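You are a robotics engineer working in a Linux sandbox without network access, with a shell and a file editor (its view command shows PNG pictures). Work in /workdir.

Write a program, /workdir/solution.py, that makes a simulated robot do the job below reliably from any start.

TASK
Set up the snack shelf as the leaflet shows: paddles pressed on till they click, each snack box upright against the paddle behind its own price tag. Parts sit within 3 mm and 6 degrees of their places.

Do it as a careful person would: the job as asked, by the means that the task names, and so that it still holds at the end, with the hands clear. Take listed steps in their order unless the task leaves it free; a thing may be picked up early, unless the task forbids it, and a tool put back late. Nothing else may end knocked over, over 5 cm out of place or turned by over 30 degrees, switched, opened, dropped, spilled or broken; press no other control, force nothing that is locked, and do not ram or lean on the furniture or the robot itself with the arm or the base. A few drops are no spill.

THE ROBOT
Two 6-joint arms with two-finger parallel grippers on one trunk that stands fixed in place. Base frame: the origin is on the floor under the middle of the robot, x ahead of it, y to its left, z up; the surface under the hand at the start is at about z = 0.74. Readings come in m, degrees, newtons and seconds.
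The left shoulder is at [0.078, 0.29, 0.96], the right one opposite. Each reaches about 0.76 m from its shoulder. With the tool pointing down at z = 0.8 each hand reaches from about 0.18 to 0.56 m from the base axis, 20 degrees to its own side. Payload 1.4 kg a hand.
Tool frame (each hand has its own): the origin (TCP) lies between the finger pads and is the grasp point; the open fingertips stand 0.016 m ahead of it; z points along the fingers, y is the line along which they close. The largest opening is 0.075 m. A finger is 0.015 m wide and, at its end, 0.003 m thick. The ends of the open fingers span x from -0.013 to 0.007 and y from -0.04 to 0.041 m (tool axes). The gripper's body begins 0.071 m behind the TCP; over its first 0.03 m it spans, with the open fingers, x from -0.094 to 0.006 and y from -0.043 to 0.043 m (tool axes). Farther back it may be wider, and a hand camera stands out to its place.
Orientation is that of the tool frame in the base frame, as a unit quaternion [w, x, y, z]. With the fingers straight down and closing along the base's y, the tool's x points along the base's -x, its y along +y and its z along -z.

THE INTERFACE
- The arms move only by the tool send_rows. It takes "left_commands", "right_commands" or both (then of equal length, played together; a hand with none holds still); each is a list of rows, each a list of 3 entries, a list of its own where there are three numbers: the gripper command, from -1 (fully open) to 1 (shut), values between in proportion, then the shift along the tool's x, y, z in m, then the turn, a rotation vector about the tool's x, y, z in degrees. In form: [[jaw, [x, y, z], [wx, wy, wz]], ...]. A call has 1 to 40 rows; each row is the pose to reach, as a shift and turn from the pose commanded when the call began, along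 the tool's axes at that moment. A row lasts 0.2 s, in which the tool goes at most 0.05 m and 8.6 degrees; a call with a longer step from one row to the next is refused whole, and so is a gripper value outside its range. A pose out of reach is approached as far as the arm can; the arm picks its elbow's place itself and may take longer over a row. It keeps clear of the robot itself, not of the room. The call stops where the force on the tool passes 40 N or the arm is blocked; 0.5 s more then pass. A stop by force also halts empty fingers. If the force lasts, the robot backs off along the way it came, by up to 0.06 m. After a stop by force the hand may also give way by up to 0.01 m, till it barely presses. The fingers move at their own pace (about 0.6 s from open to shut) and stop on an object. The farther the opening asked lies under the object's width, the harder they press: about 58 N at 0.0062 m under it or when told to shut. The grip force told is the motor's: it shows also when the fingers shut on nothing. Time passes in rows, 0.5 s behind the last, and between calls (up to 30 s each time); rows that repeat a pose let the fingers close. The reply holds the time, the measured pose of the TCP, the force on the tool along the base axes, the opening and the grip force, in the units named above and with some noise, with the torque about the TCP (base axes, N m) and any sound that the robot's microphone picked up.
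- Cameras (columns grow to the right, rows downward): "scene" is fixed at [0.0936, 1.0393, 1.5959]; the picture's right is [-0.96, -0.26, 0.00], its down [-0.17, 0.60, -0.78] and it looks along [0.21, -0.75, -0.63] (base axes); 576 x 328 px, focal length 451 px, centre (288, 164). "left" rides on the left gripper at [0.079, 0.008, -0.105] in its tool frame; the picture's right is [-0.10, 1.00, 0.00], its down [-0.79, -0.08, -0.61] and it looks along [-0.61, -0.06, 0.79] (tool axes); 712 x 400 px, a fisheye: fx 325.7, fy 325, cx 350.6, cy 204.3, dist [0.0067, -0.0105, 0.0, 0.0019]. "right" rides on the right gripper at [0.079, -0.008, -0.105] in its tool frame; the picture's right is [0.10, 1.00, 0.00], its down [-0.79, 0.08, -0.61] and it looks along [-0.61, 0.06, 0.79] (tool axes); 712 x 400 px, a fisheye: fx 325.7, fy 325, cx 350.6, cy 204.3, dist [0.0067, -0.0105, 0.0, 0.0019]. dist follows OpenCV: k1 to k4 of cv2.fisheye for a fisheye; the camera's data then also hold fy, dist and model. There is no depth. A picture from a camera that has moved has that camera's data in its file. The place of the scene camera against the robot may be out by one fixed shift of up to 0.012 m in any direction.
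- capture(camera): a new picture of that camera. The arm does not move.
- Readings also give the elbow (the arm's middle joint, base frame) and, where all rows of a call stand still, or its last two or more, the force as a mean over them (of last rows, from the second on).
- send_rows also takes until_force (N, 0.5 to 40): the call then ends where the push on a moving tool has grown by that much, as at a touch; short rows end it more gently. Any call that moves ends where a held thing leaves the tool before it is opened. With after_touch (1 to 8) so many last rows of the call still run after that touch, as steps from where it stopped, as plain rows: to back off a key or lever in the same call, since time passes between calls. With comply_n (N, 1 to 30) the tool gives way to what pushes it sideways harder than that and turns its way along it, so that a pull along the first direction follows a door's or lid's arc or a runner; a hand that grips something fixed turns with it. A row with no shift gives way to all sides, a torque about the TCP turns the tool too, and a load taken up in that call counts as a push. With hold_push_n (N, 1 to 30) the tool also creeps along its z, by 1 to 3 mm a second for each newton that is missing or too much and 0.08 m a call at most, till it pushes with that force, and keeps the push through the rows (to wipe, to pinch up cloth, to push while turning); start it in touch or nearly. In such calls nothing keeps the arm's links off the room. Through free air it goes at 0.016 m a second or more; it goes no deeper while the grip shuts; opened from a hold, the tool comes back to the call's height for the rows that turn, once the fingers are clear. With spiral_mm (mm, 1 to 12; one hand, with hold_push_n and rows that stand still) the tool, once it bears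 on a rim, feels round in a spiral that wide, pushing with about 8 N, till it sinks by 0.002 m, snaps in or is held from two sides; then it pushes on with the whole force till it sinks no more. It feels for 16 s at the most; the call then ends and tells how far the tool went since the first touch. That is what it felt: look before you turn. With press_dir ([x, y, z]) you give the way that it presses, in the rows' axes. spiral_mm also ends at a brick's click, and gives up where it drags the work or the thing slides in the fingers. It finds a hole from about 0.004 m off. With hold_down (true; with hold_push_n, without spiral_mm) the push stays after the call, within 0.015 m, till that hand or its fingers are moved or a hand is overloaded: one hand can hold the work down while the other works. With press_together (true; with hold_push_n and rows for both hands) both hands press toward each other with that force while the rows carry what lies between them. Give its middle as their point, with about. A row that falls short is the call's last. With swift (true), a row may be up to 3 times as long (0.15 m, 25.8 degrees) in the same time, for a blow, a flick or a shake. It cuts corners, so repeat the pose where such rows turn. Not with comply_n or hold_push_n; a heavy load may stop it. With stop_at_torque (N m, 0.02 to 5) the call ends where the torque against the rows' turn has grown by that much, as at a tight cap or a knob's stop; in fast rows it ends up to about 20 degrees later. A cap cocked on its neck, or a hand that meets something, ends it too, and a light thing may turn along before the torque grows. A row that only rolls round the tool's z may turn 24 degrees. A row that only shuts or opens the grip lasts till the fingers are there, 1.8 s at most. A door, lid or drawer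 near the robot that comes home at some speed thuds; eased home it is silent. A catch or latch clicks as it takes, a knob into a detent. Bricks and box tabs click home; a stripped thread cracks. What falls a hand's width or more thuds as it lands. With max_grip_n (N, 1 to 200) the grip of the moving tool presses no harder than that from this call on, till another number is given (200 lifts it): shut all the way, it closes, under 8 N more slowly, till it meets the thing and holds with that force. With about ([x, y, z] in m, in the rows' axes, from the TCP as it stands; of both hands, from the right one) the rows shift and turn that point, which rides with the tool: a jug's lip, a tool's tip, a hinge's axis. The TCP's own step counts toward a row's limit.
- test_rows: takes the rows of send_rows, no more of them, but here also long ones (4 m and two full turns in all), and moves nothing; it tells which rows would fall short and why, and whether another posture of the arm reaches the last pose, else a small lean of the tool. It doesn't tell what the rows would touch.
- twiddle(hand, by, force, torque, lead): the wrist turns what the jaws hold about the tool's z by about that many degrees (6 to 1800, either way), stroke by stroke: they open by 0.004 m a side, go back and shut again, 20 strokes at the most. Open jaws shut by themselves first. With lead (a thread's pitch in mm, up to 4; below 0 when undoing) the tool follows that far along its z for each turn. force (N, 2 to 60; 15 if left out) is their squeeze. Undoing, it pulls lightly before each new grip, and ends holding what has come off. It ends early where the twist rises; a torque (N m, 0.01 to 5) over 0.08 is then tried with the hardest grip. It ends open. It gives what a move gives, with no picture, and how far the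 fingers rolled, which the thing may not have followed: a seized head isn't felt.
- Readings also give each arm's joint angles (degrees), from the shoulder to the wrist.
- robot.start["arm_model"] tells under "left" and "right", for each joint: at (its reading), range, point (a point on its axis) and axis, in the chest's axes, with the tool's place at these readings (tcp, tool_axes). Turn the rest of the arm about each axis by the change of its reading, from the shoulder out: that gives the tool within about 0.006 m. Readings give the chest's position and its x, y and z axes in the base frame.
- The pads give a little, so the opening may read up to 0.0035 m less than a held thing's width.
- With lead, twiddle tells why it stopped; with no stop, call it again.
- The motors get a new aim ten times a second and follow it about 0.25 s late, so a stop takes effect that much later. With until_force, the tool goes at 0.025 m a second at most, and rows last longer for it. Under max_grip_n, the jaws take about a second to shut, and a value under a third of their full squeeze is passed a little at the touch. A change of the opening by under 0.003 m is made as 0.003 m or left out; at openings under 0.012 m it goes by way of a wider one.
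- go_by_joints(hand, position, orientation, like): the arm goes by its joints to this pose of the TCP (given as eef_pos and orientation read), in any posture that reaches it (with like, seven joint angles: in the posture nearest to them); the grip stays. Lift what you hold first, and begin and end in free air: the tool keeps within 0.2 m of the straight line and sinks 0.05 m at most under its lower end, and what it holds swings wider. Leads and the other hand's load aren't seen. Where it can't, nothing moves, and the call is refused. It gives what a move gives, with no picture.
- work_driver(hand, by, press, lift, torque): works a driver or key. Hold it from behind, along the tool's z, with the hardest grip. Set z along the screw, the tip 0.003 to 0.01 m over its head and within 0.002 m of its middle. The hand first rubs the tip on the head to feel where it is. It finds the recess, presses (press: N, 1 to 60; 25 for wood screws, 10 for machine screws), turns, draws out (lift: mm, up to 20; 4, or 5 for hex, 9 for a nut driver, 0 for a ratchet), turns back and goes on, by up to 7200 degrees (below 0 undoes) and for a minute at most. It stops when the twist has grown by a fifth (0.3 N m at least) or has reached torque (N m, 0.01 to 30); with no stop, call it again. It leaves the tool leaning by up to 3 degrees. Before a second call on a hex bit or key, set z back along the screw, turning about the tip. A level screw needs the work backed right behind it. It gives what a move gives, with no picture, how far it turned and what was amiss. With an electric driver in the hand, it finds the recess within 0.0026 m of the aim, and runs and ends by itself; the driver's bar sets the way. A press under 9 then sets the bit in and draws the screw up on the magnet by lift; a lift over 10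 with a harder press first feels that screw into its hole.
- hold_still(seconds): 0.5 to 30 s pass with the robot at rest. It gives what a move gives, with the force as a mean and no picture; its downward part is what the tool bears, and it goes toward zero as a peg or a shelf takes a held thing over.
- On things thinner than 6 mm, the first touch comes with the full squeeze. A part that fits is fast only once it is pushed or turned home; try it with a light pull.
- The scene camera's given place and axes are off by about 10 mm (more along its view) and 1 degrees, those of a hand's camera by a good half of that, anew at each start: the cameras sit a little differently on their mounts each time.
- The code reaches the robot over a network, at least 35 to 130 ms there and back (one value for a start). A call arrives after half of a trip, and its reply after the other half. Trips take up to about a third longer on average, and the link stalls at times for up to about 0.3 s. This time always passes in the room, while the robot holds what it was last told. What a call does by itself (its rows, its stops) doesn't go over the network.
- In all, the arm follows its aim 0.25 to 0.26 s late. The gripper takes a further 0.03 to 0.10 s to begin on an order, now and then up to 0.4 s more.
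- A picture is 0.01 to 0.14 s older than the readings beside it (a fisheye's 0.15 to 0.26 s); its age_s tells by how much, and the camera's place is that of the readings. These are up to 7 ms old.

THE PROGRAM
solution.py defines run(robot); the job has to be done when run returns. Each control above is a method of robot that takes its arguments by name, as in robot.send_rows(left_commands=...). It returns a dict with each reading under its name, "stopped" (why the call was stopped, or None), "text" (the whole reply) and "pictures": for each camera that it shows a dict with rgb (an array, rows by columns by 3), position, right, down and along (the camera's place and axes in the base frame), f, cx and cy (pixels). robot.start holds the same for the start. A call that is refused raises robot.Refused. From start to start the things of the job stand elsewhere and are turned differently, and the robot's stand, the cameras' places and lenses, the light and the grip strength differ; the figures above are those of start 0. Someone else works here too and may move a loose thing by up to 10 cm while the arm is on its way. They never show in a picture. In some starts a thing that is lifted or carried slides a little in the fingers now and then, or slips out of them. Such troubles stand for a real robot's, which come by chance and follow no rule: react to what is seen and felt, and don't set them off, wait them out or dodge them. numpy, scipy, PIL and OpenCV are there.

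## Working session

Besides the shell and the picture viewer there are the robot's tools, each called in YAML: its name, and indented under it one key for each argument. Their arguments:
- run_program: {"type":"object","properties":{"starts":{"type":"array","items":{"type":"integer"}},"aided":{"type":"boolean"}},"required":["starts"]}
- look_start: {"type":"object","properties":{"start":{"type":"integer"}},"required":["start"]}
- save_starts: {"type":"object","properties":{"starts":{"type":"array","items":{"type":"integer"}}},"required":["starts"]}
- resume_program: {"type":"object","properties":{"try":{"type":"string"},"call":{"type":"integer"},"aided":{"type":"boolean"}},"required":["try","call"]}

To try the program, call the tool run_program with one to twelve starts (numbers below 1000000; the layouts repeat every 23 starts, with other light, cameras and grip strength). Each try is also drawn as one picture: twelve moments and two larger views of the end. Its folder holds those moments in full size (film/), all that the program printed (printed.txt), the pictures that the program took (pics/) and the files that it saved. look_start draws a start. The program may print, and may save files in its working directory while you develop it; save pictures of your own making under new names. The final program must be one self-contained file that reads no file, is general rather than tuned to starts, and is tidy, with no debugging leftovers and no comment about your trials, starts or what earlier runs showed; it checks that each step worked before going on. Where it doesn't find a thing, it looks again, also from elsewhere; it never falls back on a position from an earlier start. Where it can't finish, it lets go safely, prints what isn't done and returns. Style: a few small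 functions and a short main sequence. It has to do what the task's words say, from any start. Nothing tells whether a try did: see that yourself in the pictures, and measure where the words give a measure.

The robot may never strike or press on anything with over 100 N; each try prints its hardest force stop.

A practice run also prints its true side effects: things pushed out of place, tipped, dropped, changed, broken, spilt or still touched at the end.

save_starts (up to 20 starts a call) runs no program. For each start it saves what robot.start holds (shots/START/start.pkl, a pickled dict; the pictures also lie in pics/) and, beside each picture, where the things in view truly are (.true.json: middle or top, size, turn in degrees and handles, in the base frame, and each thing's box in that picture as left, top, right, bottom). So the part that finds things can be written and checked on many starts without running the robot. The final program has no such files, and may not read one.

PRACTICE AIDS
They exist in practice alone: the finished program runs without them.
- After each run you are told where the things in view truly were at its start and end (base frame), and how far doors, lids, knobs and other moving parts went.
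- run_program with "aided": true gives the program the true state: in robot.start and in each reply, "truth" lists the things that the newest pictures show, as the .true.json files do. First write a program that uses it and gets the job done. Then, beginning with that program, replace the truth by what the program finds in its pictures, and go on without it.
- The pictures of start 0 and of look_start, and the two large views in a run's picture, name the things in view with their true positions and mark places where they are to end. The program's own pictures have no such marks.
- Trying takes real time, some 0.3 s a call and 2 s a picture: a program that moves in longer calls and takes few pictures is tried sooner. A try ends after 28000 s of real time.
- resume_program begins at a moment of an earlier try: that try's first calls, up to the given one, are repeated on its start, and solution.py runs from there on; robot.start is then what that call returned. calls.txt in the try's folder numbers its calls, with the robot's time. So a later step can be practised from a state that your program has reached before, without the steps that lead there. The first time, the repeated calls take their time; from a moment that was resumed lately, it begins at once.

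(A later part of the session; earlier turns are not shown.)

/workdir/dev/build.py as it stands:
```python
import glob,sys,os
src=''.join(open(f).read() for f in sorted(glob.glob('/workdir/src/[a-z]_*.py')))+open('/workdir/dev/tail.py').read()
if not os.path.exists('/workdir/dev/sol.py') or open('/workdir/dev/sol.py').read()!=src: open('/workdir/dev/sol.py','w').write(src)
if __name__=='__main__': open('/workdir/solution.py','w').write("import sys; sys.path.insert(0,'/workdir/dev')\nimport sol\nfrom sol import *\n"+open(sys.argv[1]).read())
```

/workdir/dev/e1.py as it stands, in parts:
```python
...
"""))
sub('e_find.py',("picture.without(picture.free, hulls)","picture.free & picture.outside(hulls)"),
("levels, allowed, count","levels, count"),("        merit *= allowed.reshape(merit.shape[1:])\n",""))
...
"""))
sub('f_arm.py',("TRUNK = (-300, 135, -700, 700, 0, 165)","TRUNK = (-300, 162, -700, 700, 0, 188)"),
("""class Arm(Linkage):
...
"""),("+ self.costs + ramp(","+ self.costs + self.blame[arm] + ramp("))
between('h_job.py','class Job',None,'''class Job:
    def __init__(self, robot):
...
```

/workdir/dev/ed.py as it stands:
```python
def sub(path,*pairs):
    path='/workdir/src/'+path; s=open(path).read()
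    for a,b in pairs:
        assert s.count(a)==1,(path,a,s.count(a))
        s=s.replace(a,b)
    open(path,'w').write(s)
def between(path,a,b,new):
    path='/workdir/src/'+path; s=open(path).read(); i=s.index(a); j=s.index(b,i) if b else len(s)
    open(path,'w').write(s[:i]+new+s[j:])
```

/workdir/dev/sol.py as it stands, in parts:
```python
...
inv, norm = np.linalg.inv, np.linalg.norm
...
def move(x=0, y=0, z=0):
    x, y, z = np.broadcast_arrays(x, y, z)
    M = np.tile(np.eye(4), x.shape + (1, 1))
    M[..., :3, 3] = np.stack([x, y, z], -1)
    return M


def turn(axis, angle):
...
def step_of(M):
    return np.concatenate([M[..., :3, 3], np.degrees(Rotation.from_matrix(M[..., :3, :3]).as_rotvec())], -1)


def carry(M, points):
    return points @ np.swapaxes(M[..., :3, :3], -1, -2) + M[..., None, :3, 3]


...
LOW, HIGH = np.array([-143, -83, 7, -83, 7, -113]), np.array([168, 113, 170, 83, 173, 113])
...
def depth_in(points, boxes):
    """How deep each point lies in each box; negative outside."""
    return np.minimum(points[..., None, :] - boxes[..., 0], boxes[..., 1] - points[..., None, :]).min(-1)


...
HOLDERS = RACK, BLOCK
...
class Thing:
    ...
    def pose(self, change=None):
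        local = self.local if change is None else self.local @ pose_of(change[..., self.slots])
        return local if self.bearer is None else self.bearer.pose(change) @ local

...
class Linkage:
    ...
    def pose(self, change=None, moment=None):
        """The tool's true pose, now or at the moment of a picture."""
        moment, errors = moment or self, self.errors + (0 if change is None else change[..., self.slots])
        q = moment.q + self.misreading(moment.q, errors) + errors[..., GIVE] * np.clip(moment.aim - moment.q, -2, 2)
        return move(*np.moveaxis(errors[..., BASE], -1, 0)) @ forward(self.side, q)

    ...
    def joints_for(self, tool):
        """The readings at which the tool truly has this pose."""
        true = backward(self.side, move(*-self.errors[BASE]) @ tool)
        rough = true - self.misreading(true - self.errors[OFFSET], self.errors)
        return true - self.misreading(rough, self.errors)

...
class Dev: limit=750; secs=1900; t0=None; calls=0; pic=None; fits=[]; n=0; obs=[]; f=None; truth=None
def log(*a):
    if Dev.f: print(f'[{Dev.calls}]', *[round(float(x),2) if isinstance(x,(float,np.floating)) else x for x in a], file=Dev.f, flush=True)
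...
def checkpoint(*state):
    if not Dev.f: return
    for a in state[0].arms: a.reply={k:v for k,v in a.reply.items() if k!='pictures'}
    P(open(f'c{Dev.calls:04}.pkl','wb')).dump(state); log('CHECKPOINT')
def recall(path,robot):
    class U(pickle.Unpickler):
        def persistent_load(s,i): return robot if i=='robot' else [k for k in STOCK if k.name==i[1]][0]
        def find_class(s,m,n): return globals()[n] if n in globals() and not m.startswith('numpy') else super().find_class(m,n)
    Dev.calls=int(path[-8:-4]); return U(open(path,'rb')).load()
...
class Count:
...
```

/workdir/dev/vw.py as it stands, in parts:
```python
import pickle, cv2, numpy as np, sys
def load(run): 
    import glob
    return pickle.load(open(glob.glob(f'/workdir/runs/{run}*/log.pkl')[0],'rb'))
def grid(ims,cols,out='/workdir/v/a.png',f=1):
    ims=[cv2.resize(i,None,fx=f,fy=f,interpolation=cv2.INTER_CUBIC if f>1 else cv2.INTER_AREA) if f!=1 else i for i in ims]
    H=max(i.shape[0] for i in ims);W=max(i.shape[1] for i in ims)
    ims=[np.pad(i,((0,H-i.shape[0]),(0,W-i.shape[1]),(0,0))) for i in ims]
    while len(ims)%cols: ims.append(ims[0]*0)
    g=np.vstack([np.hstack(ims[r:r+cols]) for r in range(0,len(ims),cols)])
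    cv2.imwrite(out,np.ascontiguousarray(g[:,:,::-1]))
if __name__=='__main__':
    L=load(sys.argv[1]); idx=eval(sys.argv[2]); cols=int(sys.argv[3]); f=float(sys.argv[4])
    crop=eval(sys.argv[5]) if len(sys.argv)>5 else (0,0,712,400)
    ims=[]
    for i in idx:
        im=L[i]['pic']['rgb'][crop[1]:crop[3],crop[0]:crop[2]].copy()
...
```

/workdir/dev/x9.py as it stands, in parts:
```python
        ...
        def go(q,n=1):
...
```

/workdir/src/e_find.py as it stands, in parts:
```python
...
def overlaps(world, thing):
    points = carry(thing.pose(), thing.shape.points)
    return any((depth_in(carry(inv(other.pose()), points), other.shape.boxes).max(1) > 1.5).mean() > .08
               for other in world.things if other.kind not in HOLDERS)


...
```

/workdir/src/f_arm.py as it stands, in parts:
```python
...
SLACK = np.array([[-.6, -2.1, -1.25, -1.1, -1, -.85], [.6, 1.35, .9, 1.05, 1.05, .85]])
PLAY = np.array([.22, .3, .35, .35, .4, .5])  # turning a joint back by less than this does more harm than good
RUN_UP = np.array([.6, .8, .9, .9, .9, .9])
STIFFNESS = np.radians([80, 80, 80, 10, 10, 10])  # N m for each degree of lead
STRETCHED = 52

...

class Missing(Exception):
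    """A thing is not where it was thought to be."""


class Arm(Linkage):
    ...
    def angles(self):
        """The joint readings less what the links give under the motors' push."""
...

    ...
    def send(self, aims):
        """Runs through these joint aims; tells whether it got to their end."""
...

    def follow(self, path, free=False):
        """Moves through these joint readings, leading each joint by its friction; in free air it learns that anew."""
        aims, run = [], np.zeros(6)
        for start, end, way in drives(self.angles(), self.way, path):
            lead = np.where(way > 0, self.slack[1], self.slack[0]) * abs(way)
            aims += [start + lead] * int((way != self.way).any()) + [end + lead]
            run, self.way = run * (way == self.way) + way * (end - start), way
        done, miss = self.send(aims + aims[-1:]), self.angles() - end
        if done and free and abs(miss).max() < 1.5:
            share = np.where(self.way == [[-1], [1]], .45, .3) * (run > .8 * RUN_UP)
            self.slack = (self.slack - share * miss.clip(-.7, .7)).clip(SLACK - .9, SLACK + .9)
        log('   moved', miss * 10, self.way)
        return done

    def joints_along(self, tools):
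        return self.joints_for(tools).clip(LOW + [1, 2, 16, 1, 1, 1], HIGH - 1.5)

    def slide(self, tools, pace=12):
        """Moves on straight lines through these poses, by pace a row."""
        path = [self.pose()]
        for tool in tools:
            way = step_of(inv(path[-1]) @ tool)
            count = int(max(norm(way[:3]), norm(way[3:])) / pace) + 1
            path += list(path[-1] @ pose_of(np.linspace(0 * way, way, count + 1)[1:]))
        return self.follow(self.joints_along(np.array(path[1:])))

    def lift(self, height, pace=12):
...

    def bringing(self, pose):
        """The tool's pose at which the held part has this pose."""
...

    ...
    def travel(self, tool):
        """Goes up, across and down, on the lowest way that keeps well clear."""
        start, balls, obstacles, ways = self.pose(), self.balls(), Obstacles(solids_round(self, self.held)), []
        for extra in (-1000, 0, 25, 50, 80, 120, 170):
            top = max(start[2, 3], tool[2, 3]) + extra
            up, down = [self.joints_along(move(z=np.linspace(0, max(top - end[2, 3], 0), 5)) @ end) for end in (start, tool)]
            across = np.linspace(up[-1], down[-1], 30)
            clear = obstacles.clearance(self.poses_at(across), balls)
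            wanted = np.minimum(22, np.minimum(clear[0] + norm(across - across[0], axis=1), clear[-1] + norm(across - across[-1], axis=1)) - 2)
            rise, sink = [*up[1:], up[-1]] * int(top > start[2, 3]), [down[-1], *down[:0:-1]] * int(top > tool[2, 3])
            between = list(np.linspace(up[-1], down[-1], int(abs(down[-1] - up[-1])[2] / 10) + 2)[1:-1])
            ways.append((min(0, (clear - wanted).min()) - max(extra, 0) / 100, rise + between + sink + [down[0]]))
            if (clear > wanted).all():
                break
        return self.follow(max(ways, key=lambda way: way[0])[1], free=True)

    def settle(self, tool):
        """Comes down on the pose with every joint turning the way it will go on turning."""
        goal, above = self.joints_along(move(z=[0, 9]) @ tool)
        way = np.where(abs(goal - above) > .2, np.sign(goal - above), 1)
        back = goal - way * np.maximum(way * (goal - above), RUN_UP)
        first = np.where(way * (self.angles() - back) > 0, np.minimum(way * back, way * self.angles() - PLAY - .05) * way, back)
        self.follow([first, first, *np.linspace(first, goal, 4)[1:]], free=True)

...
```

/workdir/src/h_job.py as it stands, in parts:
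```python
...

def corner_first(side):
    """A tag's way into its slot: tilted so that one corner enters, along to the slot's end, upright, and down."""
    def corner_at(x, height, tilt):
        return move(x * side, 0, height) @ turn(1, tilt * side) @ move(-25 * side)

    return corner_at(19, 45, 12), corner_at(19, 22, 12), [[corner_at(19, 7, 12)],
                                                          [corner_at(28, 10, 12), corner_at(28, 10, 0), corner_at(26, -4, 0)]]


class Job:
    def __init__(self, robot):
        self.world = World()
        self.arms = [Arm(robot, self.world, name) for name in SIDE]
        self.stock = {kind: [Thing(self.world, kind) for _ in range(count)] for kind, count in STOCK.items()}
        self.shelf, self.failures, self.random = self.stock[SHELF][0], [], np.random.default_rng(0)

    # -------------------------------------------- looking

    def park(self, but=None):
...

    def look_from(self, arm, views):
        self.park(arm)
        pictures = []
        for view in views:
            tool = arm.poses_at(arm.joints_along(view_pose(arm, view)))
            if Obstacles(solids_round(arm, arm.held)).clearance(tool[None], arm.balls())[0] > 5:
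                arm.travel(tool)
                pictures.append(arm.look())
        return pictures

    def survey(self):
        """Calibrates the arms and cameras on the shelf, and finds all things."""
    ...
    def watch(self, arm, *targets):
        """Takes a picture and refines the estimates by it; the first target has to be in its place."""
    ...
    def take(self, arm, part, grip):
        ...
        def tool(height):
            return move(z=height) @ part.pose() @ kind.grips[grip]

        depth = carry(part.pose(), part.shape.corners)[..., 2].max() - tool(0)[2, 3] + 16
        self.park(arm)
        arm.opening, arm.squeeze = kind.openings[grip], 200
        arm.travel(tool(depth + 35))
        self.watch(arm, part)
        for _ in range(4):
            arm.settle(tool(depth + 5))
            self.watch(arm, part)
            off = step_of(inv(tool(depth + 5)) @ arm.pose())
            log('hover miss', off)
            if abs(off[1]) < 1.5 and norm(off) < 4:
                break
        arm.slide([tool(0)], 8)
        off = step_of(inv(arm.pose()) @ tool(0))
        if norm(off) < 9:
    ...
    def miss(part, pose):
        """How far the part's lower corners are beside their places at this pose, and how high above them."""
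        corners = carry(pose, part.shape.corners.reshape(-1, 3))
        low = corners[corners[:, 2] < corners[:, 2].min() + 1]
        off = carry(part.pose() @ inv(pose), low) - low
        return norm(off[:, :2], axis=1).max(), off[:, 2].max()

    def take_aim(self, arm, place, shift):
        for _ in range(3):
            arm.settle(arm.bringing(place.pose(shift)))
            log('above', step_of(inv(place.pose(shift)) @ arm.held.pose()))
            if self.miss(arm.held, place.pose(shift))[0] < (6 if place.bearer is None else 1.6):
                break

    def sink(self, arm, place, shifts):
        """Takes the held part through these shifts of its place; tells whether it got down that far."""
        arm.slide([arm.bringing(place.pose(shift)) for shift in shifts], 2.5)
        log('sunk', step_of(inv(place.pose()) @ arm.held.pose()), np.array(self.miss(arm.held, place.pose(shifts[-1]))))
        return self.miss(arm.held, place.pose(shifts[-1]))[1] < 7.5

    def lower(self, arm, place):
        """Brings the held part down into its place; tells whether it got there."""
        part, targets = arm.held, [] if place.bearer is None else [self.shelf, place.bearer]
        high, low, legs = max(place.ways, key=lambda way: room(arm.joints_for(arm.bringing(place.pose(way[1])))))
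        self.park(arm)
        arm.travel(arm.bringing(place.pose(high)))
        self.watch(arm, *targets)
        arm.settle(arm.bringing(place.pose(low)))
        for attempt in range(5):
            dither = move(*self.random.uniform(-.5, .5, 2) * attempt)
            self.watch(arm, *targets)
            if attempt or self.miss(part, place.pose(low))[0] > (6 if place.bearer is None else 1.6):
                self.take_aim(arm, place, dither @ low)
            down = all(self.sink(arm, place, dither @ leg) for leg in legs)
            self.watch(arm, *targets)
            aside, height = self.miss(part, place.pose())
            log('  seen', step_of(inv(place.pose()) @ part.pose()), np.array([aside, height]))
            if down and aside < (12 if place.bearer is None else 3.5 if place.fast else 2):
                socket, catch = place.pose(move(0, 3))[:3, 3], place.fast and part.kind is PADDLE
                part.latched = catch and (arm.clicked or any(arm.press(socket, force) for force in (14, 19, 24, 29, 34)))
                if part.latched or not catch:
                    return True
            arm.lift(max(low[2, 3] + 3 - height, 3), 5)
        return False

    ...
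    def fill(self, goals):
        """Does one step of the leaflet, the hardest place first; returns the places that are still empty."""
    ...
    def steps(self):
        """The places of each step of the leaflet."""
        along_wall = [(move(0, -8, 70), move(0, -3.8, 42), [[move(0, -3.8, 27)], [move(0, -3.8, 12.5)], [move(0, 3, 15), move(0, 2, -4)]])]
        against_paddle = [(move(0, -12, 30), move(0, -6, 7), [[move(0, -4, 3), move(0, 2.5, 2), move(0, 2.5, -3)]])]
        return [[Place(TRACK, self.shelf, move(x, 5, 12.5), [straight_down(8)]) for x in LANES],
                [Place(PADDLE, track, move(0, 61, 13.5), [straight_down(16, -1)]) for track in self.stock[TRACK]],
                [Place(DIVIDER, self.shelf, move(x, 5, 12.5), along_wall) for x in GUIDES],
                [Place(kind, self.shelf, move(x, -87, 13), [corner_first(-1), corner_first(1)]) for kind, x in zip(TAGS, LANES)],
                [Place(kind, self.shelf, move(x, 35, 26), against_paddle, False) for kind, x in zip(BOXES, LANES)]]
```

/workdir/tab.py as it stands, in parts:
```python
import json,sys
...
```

View /workdir/start0/pics/000_scene.png

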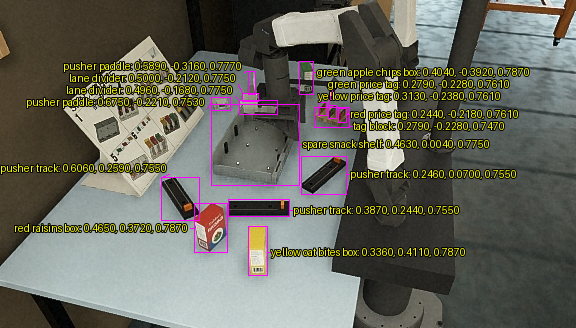

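```bash
cd /workdir; python3 tab.py; ls runs; cat dev/ov.py dev/g1.py dev/f1.py dev/off.py; df -h /workdir | tail -1
```

```text
 0 S463,4@-90 T387,244@104 T246,70@154 T606,259@48 D496,-168@-85 D500,-212@-85 P675,-221@33t90z753 P589,-316@-72 P409,-291@-98 K279,-228@-106 y336,411@-74 r465,372@-108 g404,-392@-63  z0=0.74 
 1 S520,57@-89 T312,310@159 T540,285@-105 T597,404@-104 D485,-143@-76 D495,-186@-76 P670,-322@-59 P467,-309@-102 P533,-304@-85 K366,-275@-74 y447,505@-98 r554,520@153 g331,-382@-155  z0=0.74 
 2 S495,-3@-90 T346,206@84 T578,316@-2 T255,366@-172 D372,-193@-75 D383,-236@-75 P700,-305@-104 P609,-283@-74 P447,-422@-110t90z753 K405,-315@-90 y450,317@-81 r421,416@-55 g270,-388@-68  z0=0.74 
 3 S529,-57@-94 T331,62@-131 T641,200@-27 T521,210@3 D492,-234@-91 D491,-278@-91 P669,-333@-83 P535,-344@-97 P543,-454@-84 K345,-354@-53 y439,408@-69 r449,304@-106 g460,-436@-115  z0=0.74 
 4 S490,-90@-87 T483,136@-67 T642,-99@175 T297,214@176 D517,-278@-88 D518,-322@-88 P743,-378@-61 P537,-385@-66 P504,-499@-64 K399,-417@-82 y490,246@88 r631,208@-122 g389,-511@9  z0=0.74 
 5 S418,-92@-172 T234,196@137 T643,325@13 T603,149@139 D492,-236@-88 D493,-280@-88 P655,-312@-103 P536,-398@-67 P449,-448@-88 K325,-340@-95 y459,265@131 r469,424@82 g352,-427@-89  z0=0.74 
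 6 S518,-10@-86 T335,-59@164 T289,193@-55 T508,220@-127 D488,-236@-118 D467,-275@-118 P699,-398@-57 P602,-318@-77 P590,-494@-117 K440,-374@-81 y363,383@-79 r498,348@-178 g429,-472@-111  z0=0.74 
 7 S461,107@-96 T347,353@112 T581,358@82 T565,481@101 D508,-87@-77 D518,-130@-77 P676,-269@137t90z753 P589,-224@-73 P543,-360@143t90z753 K474,-224@-84 y357,539@-82 r527,568@-5 g341,-278@-123  z0=0.74 
 8 S471,-111@-95 T278,-102@174 T502,119@75 T435,218@-74 D520,-299@-84 D525,-343@-84 P660,-442@-68t90z753 P551,-420@-59 P494,-446@-88 K351,-371@-80 y428,352@-118 r517,341@-107 g452,-527@-159  z0=0.74 
 9 S493,-131@5 T318,46@-88 T581,242@-172 T311,209@7 D457,-279@-101 D448,-322@-101 P637,-305@37t90z753 P541,-402@1t90z753 P529,-505@-109 K448,-406@-95 y448,293@-80 r507,328@-90 g428,-542@-60  z0=0.74 
10 S425,123@-92 T399,372@120 T289,624@67 T219,344@176 D497,-52@-86 D501,-96@-86 P685,-188@177t90z753 P552,-214@-100 P449,-309@-130 K378,-201@-105 y341,498@-93 r424,481@173 g363,-323@-67  z0=0.74 
11 S462,-104@173 T584,65@86 T356,178@13 T724,248@111 D597,-252@-91 D597,-296@-91 P641,-453@-111 P561,-420@-62 P420,-528@-92 K336,-378@-79 y435,306@22 r507,328@-90 g483,-397@-78  z0=0.74 
12 S508,-134@14 T573,89@-85 T557,186@-106 T459,418@76 D458,-298@-87 D461,-342@-87 P637,-388@14t90z753 P483,-430@-105 P522,-505@-77 y412,276@-83 r483,299@8 g421,-524@41  z0=0.74 {'divider rack'}
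13 S494,-62@-84 T521,173@86 T332,21@170 T653,278@-175 D457,-256@-93 D455,-300@-93 P600,-322@-88 P596,-392@-92 P564,-473@-53 K455,-365@-90 y341,393@-54 r396,273@-97 g479,-493@-78  z0=0.74 
14 S493,94@-89 T424,316@118 T619,362@-29 T377,445@-80 D444,-89@-96 D439,-133@-96 P620,-172@-91 P566,-227@-72 P653,-287@-105 K445,-227@-90 y378,560@-56 r476,593@-23 g353,-320@-119  z0=0.74 
15 S524,43@-86 T545,244@-75 T327,144@12 T304,361@-79 D483,-150@-81 D490,-194@-81 P785,-196@-61 P660,-251@99t90z753 P628,-338@-62 K455,-265@-90 y405,491@-113 r614,432@-71 g371,-356@-42  z0=0.74 
16 S550,13@-74 T305,147@-15 T471,246@-76 T476,352@-94 D408,-190@-98 D402,-234@-98 P623,-348@-124 P553,-273@-111 P573,-434@-118 K449,-325@-93 y353,336@-96 r608,384@-91 g447,-465@56  z0=0.74 
17 S539,-48@-92 T519,142@85 T487,216@-90 T273,178@29 D451,-231@-82 D457,-274@-82 P640,-438@-130t90z753 P617,-347@-93 P454,-493@-89 K416,-361@-87 y527,292@-118 r643,389@94 g311,-430@60  z0=0.74 
18 S524,143@-71 T288,158@-171 T419,378@-121 T559,510@-11 D593,-58@-99 D587,-102@-99 P633,-207@88t90z753 P517,-196@-107 P549,-333@-94t90z753 K342,-141@-89 y313,492@-4 r467,519@-109 g385,-338@147  z0=0.74 
19 S441,-41@-92 T587,-98@7 T264,-66@-157 T352,171@64 D350,-223@-96 D346,-267@-96 P613,-414@45t90z753 P566,-305@-126 P509,-456@-89 y465,281@-120 r549,306@-55 g394,-463@-80  z0=0.74 {'divider rack'}
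20 S477,54@-100 T409,243@-91 T420,307@-93 T274,499@-32 D378,-142@-95 D374,-186@-95 P630,-263@-70 P571,-196@-87 P528,-380@-161t90z753 K415,-270@-84 y418,390@-115 r472,505@-63 g314,-295@-115  z0=0.74 
21 S477,5@-92 T491,203@-105 T259,212@159 T435,324@-95 D385,-190@-93 D382,-233@-93 P629,-326@117t90z753 P454,-306@-95 P503,-433@-135t90z753 y392,464@162 r573,415@-57 g339,-434@-134  z0=0.74 {'divider rack'}
22 S470,48@-89 T280,312@-2 T239,-18@-47 T295,540@-25 D519,-145@-86 D523,-189@-86 P594,-273@72t90z753 P498,-260@-108 P560,-379@-104 K402,-269@-95 y427,383@-78 r460,529@167 g420,-410@-66  z0=0.74 
23 S463,4@-90 T387,244@104 T246,70@154 T606,259@48 D496,-168@-85 D500,-212@-85 P675,-221@33t90z753 P589,-316@-72 P409,-291@-98 K278,-228@-106 y336,411@-74 r465,371@-108 g404,-392@-63  z0=0.74 
24 S520,57@-89 T312,310@159 T540,285@-105 T597,404@-104 D485,-143@-76 D495,-186@-76 P670,-322@-59 P467,-309@-102 P533,-304@-85 K366,-275@-74 y447,505@-98 r554,520@153 g331,-382@-155  z0=0.74 
002_start1
004_start0
005_start0
006_start0
006_start16
007_start0
008_start0
008_start3
009_start0
009_start2
009_start4
009_start5
009_start7
009_start9
010_start0
010_start1
010_start10
010_start11
010_start12
010_start13
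010_start2
010_start3
010_start6
010_start7
010_start8
010_start9
011_start1
012_start1
013_start1
014_start1
015_start1
016_start1
017_start1
018_start1
019_start1
020_start1
021_start0
021_start1
022_start1
023_start1
024_start1
025_start1
026_start0
import sys,glob,cv2
from vw import grid
d=glob.glob(f'/workdir/runs/{sys.argv[1]}*')[0]; cols=int(sys.argv[3]); f=float(sys.argv[4]); c=eval(sys.argv[5]) if len(sys.argv)>5 else (0,0,712,400); ims=[]
for k in eval(sys.argv[2]):
    im=cv2.imread(f'{d}/o{k:04}.jpg')[2*c[1]:2*c[3],2*c[0]:2*c[2],::-1].copy(); cv2.putText(im,str(k),(5,30),0,1,(255,0,255),2); ims.append(im)
grid(ims,cols,f=f/2)
from off import *
import sys,p1
class R:
    def __init__(s,n): s.start=pickle.load(open(f'/workdir/shots/{n}/start.pkl','rb'))
for n in eval(sys.argv[1]):
    job=Job(R(n)); t0=time.time(); out=[]
    for k,c,M in p1.layout(n):
        k={'block':'tag block','tag':c+' tag','box':c+' box'}.get(k,k); t=[t for t in job.stock[KINDS[k]] if not t.known][0]; t.local=M; t.known=True
    for goals in job.steps():
        for _ in goals:
            empty=[g for g in goals if not job.filled(g)]
            goal=max(empty,key=lambda goal: np.nan_to_num(job.plan(goal,goals)[0],posinf=0)); o=''; c=job.plan(goal,goals)[0]
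            for leg in range(4):
                cc,*pl=job.plan(goal,goals)
                if cc==np.inf: break
                a,j,pl,t=pl; tl=np.degrees(np.arccos(-(pl.pose()@t.kind.grips[j])[2,2])); o+=a.name[0].upper()+f'{t.kind.widths[j]}'+(f'/{tl:.0f}' if tl>45 else ''); t.bearer=pl.bearer; t.local=pl.local@pl.turn; t.latched=True
                if job.filled(goal): break
            out.append(f'{o}:{c:.0f}')
    print(n,*out,f'{time.time()-t0:.0f}s',flush=True)
from off import *
import sys
for n in eval(sys.argv[1]):
    t0=time.time(); w,arms,P,tr,sh=start(n); out=[]
    for k,c in [(LEAFLET,1)]+[(b,1) for b in BOXES]+[(TRACK,3),(BLOCK,1)]+[(b,1) for b in TAGS]+[(DIVIDER,2),(RACK,1),(PADDLE,3)]:
        sol.DEBUG=len(sys.argv)>2 and k.name in sys.argv[2]
        if not find(w,[Thing(w,k) for _ in range(c)],P): out.append('MISS '+k.name)
    G=sh.pose()@inv([M for k,M in tr if kind(k)=='shelf'][0]); D=[M for k,M in tr if kind(k)=='divider']; R=(D[0]+D[1])/2; R[2,3]=0
    for t in w.things:
        c=[G@M@T for k,M in tr+[('rack',R)] if (kind(k) or k)==t.kind.name for T in t.kind.turns]
        e=step_of(inv(np.array(c))@t.pose()) if c else np.zeros((1,6)); e=e[norm(e,axis=1).argmin()]
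        out.append(f'{t.kind.name[:2]}{t.note[1]*100:.0f}'+(f'!({norm(e[:3]):.0f},{norm(e[3:]):.0f})' if norm(e)>7 else ''))
    print(n,step_of(inv(sh.pose())@G@sh.pose())[[0,1,5]],*out,f'{time.time()-t0:.0f}s',flush=True)
    pickle.dump((w,arms,P) if not [p.forget() for p in P][0] else 0,open(f'/tmp/w{n}.pkl','wb'))
"""offline helpers"""
import build
from sol import *
import sol, pickle, time, sv
from vw import grid as sheet
np.set_printoptions(precision=1,suppress=True,linewidth=190)
LYING=move(0,37.5,13)@turn(0,90)
def truepose(t):
    M=move(t['centre'][0]*1e3,t['centre'][1]*1e3,round(t['foot_top_z'][0]*1e3-740))@turn(2,t['yaw'])
    return M@LYING if t['tilt']>45 and 'paddle' in t['name'] else M
def load(n):
    w=World(); st=pickle.load(open(f'/workdir/shots/{n}/start.pkl','rb')); arms={h:Linkage(w,h,st) for h in SIDE}; P=[]; tr={}
    for l in sv.pics(n):
        a=arms[l[1]]; a.q,a.aim,a.gap=l[3:6]
        for t in l[7]: tr[(t['name'],tuple(np.round(t['centre'],2)))]=t
        if l[2]=='survey': P.append(Picture(a,l[6]))
    return w,arms,P,[(t['name'],truepose(t)) for t in tr.values()]
def draw(p,fits,f=1.5,crop=None,g=1):
    im=cv2.resize((255*(p.rgb/255.)**g).astype(np.uint8),None,fx=f,fy=f,interpolation=cv2.INTER_CUBIC)
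    for F in fits:
        if not hasattr(F,'matched'): continue
        for u,m in zip(p.project(carry(F.pose,F.edge[0])),F.matched): cv2.circle(im,tuple(np.round((u+.5)*f*16-8).astype(int).tolist()),12,(0,255,0) if m else (255,0,0),-1,cv2.LINE_AA,4)
    return im if crop is None else im[int(crop[1]*f):int(crop[3]*f),int(crop[0]*f):int(crop[2]*f)]
KINDS={k.name:k for k in [SHELF,RACK,BLOCK,TRACK,PADDLE,DIVIDER]+TAGS+BOXES}
def kind(nm):
    if nm=='tag block': return nm
    for k in('track','paddle','divider','shelf'):
        if nm.endswith(k): return k
    for k in('tag','box'):
        if nm.endswith(k): return nm.split()[0]+' '+k
def start(n):
    w,arms,P,tr=load(n)
    for a in arms.values():
        ps=[p for p in P if p.arm is a]; a.q,a.aim=ps[-1].q,ps[-1].aim; calibrate_camera(w,ps)
    for p in P: p.forget()
    sh=Thing(w,SHELF); ok=find(w,[sh],P[:10])
    todo=Chart(P).best_pictures(sh)
    for least in (.85,.75,.6):
        for p in list(todo):
            p.arm.drift(30)
            if w.measure(p,sh,least,4).good: todo.remove(p)
    return w,arms,P,tr,sh
def fitdims(make,d,keys,obs,iters=4,prior=2.):
    """obs: (picture, guess, doubt, others)"""
    d=dict(d); d0=dict(d); poses=[o[1] for o in obs]
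    for it in range(iters):
        S=make(d); Sd=[make({**d,k:d[k]+.02},like=S) for k in keys]; H=np.eye(len(keys))/prior**2; g=H@np.array([d0[k]-d[k] for k in keys]); sup=[]
        for p,guess,doubt,others in obs:
            F=Fit(p,S,guess,doubt,others)
            if F.support<.4: continue
            sup.append(F.support); px,nrm,_=p.lines(F.pose,*F.edge); sp=2 if it<iters-2 else 1; off,st=p.nearest_edges(px,nrm,F.colour,sp); eye=inv(F.pose)[:3,3]
            J=np.array([((p.project(carry(F.pose,s.outline(eye)[0][F.seen]))-px)*nrm).sum(1)/.02 for s in Sd]).T; A=F.slopes(); w=F.weight*st/(1+(off/(.8*sp))**2)**2
            Pi=inv(doubt); so=step_of(inv(guess)@F.pose); AA=A.T@(A*w[:,None])+Pi; AJ=A.T@(J*w[:,None]); ga=A.T@(w*off)-Pi@so
            H+=J.T@(J*w[:,None])-AJ.T@np.linalg.solve(AA,AJ); g+=J.T@(w*off)-AJ.T@np.linalg.solve(AA,ga)
        for k,x in zip(keys,np.linalg.solve(H,g)): d[k]=round(float(d[k]+1.3*x),2)
    print({k:d[k] for k in keys},'sd',np.sqrt(np.diag(inv(H))).round(2).tolist(),len(sup),round(np.mean(sup),3),flush=True); return d
def obs_of(w,p,t,extra=np.zeros(6)):
    guess,sl=w.view(p,t); return p,guess,sl@w.doubt@sl.T+MODEL_ERROR+np.diag(extra)**2,w.solids(inv(p.camera()),t)
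/dev/vda        252G  3.5G   78G   5% /
```

```bash
cat > /tmp/e.py <<'EOF'
from ed import *
between('f_arm.py','STRETCHED = 52','class Missing','''BEND = np.array([0, -.49, 1, -.51, 0, 0])  # bends a stretched elbow and leaves the tool about where it is


''')
between('f_arm.py','    def follow(self','    def slide(self','''    def follow(self, path, free=False):
        """Moves through these joint readings, leading each joint by its friction; in free air it learns that anew."""
        aims, run, start = [], np.zeros(6), self.angles()
        for end in path:
            way = np.where(abs(end - start) > PLAY, np.sign(end - start), self.way)
            lead = np.where(way > 0, self.slack[1], self.slack[0]) * abs(way)
            aims += [start + lead] * int((way != self.way).any()) + [end + lead]
            run, self.way = run * (way == self.way) + way * (end - start), way
            start = np.where(way * (end - start) > 0, end, start)
        done, miss = self.send(aims + aims[-1:]), self.angles() - end
        if done and free and abs(miss).max() < 1.2:
            share = np.where(self.way == [[-1], [1]], .4, .25) * (run > .8 * RUN_UP) * ((BEND == 0) | (end[2] > 50))
            self.slack = (self.slack - share * miss.clip(-.6, .6)).clip(SLACK - .9, SLACK + .9)
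        log('   moved', miss * 10, self.way, end[2], self.reply[self.name + '_wrist_force'])
        return done

    def joints_along(self, tools):
        """Joint readings for these poses, or as near to them as the arm can go."""
        q = self.joints_for(tools)
        return (q + np.maximum(30 - q[..., 2:3], 0) * BEND).clip(LOW + 2, HIGH - 1.5)

''')
sub('f_arm.py',('''        return self.follow(max(ways, key=lambda way: way[0])[1], free=True)
''','''        *path, goal = [self.angles(), *max(ways, key=lambda way: way[0])[1]]
        back = path[-1] - goal
        easing = [goal + back * left / abs(back).max() for left in (2.5, .8) if abs(back).max() > 1.5 * left]
        return self.follow(path[1:] + easing + [goal], free=True)
'''),
('''    def settle(self, tool):
        """Comes down on the pose with every joint turning the way it will go on turning."""
        goal, above = self.joints_along(move(z=[0, 9]) @ tool)
        way = np.where(abs(goal - above) > .2, np.sign(goal - above), 1)
        back = goal - way * np.maximum(way * (goal - above), RUN_UP)
''','''    def settle(self, tool, onward):
        """Comes to the pose with every joint turning the way it will go on turning toward the next pose."""
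        goal, then = self.joints_along(np.array([tool, onward]))
        way = np.where(abs(then - goal) > .2, np.sign(then - goal), 1)
        back = goal - way * np.maximum(abs(then - goal) * 9 / norm((onward - tool)[:3, 3]), RUN_UP)
'''))
sub('e_find.py',('''    return any((depth_in(carry(inv(other.pose()), points), other.shape.boxes).max(1) > 1.5).mean() > .08
               for other in world.things if other.kind not in HOLDERS)
''','''    depths = [depth_in(carry(inv(other.pose()), points), other.shape.boxes).max(1) for other in world.things if other.kind not in HOLDERS]
    return any((depth > 1.5).mean() > .08 or (depth > -2.5).mean() > .35 for depth in depths)
'''))
between('h_job.py','def corner_first','class Job','''def corner_first(side, face):
    """A tag's way into its slot: tipped so that one corner enters, over to the slot's wall and end, upright, and down."""
    def corner_at(x, y, height, tilt=12, lean=10):
        return move(x * side, y * face, height) @ turn(1, tilt * side) @ turn(0, -lean * face) @ move(-25 * side, -2 * face)

    return corner_at(19, 0, 45), corner_at(19, -.5, 22), [
        [corner_at(19, -.5, 13), corner_at(19, 5, 12), corner_at(19, 4, 8, lean=5)],
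        [corner_at(28, 3.5, 8, lean=0), corner_at(28, 3, 8, 0, 0), corner_at(26, 2, -4, 0, 0)]]


''')
sub('h_job.py',('arm.settle(tool(depth + 5))','arm.settle(tool(depth + 5), tool(0))'),
('corners[:, 2].min() + 1]','corners[:, 2].min() + 4]'),
('[corner_first(-1), corner_first(1)]','tipped'),
('''        along_wall = [(move(0, -8, 70), move(0, -3.8, 42), [[move(0, -3.8, 27)], [move(0, -3.8, 12.5)], [move(0, 3, 15), move(0, 2, -4)]])]
''','''        along_wall = [(move(0, -13, 76), move(0, -4, 44), [[move(0, 0, 27)], [move(0, 3.5, 11)], [move(0, 5, -4)]])]
        tipped = [corner_first(side, face) for side in (-1, 1) for face in (-1, 1)]
'''))
between('h_job.py','    def take_aim','    def sink','''    def take_aim(self, arm, place, shift, onward, within):
        """Brings the held part to this shift of its place, unless it is there already."""
        for _ in range(3):
            if self.miss(arm.held, place.pose(shift))[0] > within:
                arm.settle(arm.bringing(place.pose(shift)), arm.bringing(place.pose(onward)))
                log('above', step_of(inv(place.pose(shift)) @ arm.held.pose()))

''')
between('h_job.py','        self.park(arm)\n        arm.travel(arm.bringing(place.pose(high)))','            down = all','''        self.park(arm)
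        arm.travel(arm.bringing(place.pose(high)))
        for attempt in range(4):
            dither = move(*self.random.uniform(-.6, .6, 2) * attempt)
            self.watch(arm, *targets)
            self.take_aim(arm, place, high, low, 7)
            arm.settle(arm.bringing(place.pose(dither @ low)), arm.bringing(place.pose(dither @ legs[0][0])))
            self.watch(arm, *targets)
            self.take_aim(arm, place, dither @ low, dither @ legs[0][0], 6 if place.bearer is None else 1.6)
''')
sub('h_job.py',("arm.lift(max(low[2, 3] + 3 - height, 3), 5)","arm.lift(max(high[2, 3] - height, 3), 8)"))
EOF
cd /workdir/dev; PYTHONPATH=. python3 /tmp/e.py
cat > x8.py <<'EOF'
def run(robot):
    job,=recall('/workdir/runs/024_start1/c0389.pkl',Count(robot)); Dev.limit=389+190; Dev.secs=800
    for a in job.arms: a.way=np.zeros(6); a.slack=SLACK.copy()
    try:
        job.fill(job.steps()[2]); checkpoint(job)
        job.fill(job.steps()[3]); checkpoint(job)
        job.fill(job.steps()[4]); checkpoint(job)
    except Cut: pass
EOF
python3 build.py x8.py; head -5 ../runs/024_start1/calls.txt; tail -3 ../runs/024_start1/calls.txt; cd ..; ./lg 024 375 392
```

```text
1 0.8 s go_by_joints
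2 1.6 s go_by_joints
3 3.0 s send_rows
4 5.2 s send_rows
5 5.3 s capture
398 756.5 s send_rows
399 756.6 s capture
400 757.9 s send_rows
[376] moved [-3.1 -0.2 -1. -1.7 -0.5 -6.8] [-1. -1. 1. -1. 1. 1.]
[378] moved [ 1. 7. -9.4 5.8 1.1 6.3] [-1. 1. -1. -1. -1. -1.]
[379] STOCK shelf [522.2 60.6 -0.2] -89 [123. 92.]
[379] STOCK leaflet [671.5 74. 0. ] -98 [104. 84.]
[379] STOCK yellow box [443.7 509.9 -0. ] 83 [123. 90.]
[379] STOCK red box [551.6 526.8 0. ] 153 [116. 85.]
[379] STOCK green box [ 339.6 -381.6 -0.1] 25 [117. 83.]
[379] STOCK track [528.5 -28.8 12.4] -89 [128. 95.]
[379] STOCK track [527.4 60.8 12.6] -89 [127. 94.]
[379] STOCK track [525.5 151.6 13.1] -89 [122. 92.]
[379] STOCK tag block [ 372. -273.5 0. ] 107 [109. 80.]
[379] STOCK yellow tag [ 407.2 -262.9 4. ] 107 [109. 76.]
[379] STOCK red tag [ 338.3 -283.4 4. ] 106 [108. 81.]
[379] STOCK green tag [ 372.5 -273.1 4. ] 107 [102. 82.]
[379] STOCK divider [526.4 105.9 12.3] 91 [109. 86.]
[379] STOCK divider [ 500.8 -182.6 4. ] 105 [108. 85.]
[379] STOCK rack [ 495.9 -161.2 0. ] 105 [109. 83.]
[379] STOCK paddle [590. 61.7 25.6] -88 [122. 89.]
[379] STOCK paddle [590.2 -27.6 25.6] -89 [118. 84.]
[379] STOCK paddle [587.8 152.5 26.6] -90 [114. 85.]
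[379] ERR [-0.8 -0.5 0.9 -1.1 -0.4 0.1] [ 0. -0.2 0.6 0.9] [-0.5 -0.1 -0. -0.1 -0.2 -0.3] [-4.1 -1.3 1. ] [-3.9 3.2 -6.4 0. -0. -0.4]
[379] ERR [-0. 0.4 -0.6 -2.3 -1.6 0.5] [0. 0. 0.6 0.5] [-0.3 -0. -0. -0.1 -0.2 -0.2] [-3. -2.6 3.6] [-0.1 -6.4 -1.5 -0.3 -0.2 0.3]
[379] PLAN divider 2.1 right 3 to [528.2 15.7 12.3]
[380] moved [3.3 2.2 2.7 5.5 2.7 1.6] [ 1. 1. 1. -1. 1. 1.]
[381] fit shelf 0.94 n385 s1.2
[381] fit yellow tag 0.00 n0 s0.0
[381] fit divider 0.99 n78 s0.5
[382] moved [-1. -2.5 -2. 1.4 0.9 2. ] [ 1. 1. 1. -1. 1. 1.]
[383] fit shelf 0.93 n342 s2.8
[383] fit yellow tag 0.00 n0 s0.0
[383] fit divider 0.99 n79 s0.8
[383] hover miss [-4.3 -2.4 -1.9 0.2 -0.6 0.4]
[384] moved [-1. -2. 1.9 -4.5 -1.3 0.7] [ 1. 1. 1. -1. 1. 1.]
[385] fit shelf 0.94 n351 s1.7
[385] fit yellow tag 0.00 n0 s0.0
[385] fit divider 0.91 n78 s0.6
[385] hover miss [-1.8 -0.7 -0.3 -0.1 -0.5 0.2]
[386] moved [-1.2 -0.1 -1.4 1.1 1.7 1.4] [ 1. 1. 1. -1. 1. 1.]
[387] grip [ 0.6 1.2 0.3 -0.2 0. -0.2] 2.1 51.2
[388] moved [-0.1 3.6 0.6 3. 1.4 -1.6] [ 1. -1. -1. 1. 1. 1.]
[389] fit shelf 0.93 n350 s1.1
[389] fit yellow tag 0.00 n0 s0.0
[389] fit divider 0.91 n68 s0.5
[389] PLAN divider 1.8 right False to [527.8 15.3 12.3]
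[391] moved [ 4.8 2.6 -8.5 -0.1 1.8 1.7] [ 1. -0. 1. -1. 1. 1.]
[392] fit track 0.84 n157 s0.3
[392] fit track 0.93 n148 s0.6
[392] fit shelf 0.82 n134 s0.5
[392] fit divider 1.00 n69 s1.0
```

resume_program:
  try: "024_start1"
  call: 389
  aided: true

```text
start 1: the program ran to its end; ended at 1099 s after 190 calls; force stops 0; side effects: snack tag1 is still touched; snack tag1 does not stay where it was left; picture: runs/027_start1/film.png
truly, at the start (base frame, m): spare snack shelf middle [0.52, 0.057, 0.775], turned -89.0 degrees; lane divider middle [0.485, -0.143, 0.775], turned -76.0 degrees; lane divider middle [0.495, -0.186, 0.775], turned -76.0 degrees; pusher track middle [0.312, 0.31, 0.755], turned 159.0 degrees; yellow price tag middle [0.401, -0.265, 0.761], turned -74.0 degrees; yellow oat bites box middle [0.447, 0.505, 0.787], turned -98.0 degrees; pusher track middle [0.54, 0.285, 0.755], turned -105.0 degrees; red price tag middle [0.332, -0.285, 0.761], turned -74.0 degrees; red raisins box middle [0.554, 0.52, 0.787], turned 153.0 degrees; pusher track middle [0.597, 0.404, 0.755], turned -104.0 degrees; green price tag middle [0.366, -0.275, 0.761], turned -74.0 degrees; green apple chips box middle [0.331, -0.382, 0.787], turned -155.0 degrees; pusher paddle middle [0.67, -0.322, 0.777], turned -59.0 degrees; pusher paddle middle [0.467, -0.309, 0.777], turned -102.0 degrees; pusher paddle middle [0.533, -0.304, 0.777], turned -85.0 degrees; tag block middle [0.366, -0.275, 0.747], turned -74.0 degrees
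truly, at the end (base frame, m): spare snack shelf middle [0.52, 0.057, 0.775], turned -90.0 degrees; lane divider middle [0.525, 0.101, 0.783], turned -89.0 degrees; lane divider middle [0.526, 0.012, 0.783], turned -89.0 degrees; pusher track middle [0.525, 0.147, 0.767], turned -90.0 degrees; yellow price tag middle [0.431, 0.146, 0.797], turned -90.0 degrees; yellow oat bites box middle [0.447, 0.505, 0.787], turned -98.0 degrees; pusher track middle [0.526, -0.033, 0.767], turned -89.0 degrees; red price tag middle [0.332, -0.283, 0.761], turned -73.0 degrees; red raisins box middle [0.554, 0.52, 0.787], turned 153.0 degrees; pusher track middle [0.525, 0.056, 0.767], turned -90.0 degrees; green price tag middle [0.366, -0.273, 0.761], turned -73.0 degrees; green apple chips box middle [0.331, -0.382, 0.787], turned -155.0 degrees; pusher paddle middle [0.586, 0.147, 0.804], turned -90.0 degrees; pusher paddle middle [0.586, 0.056, 0.804], turned -89.0 degrees; pusher paddle middle [0.587, -0.032, 0.804], turned -89.0 degrees; divider rack middle [0.491, -0.165, 0.75], turned 13.0 degrees
```

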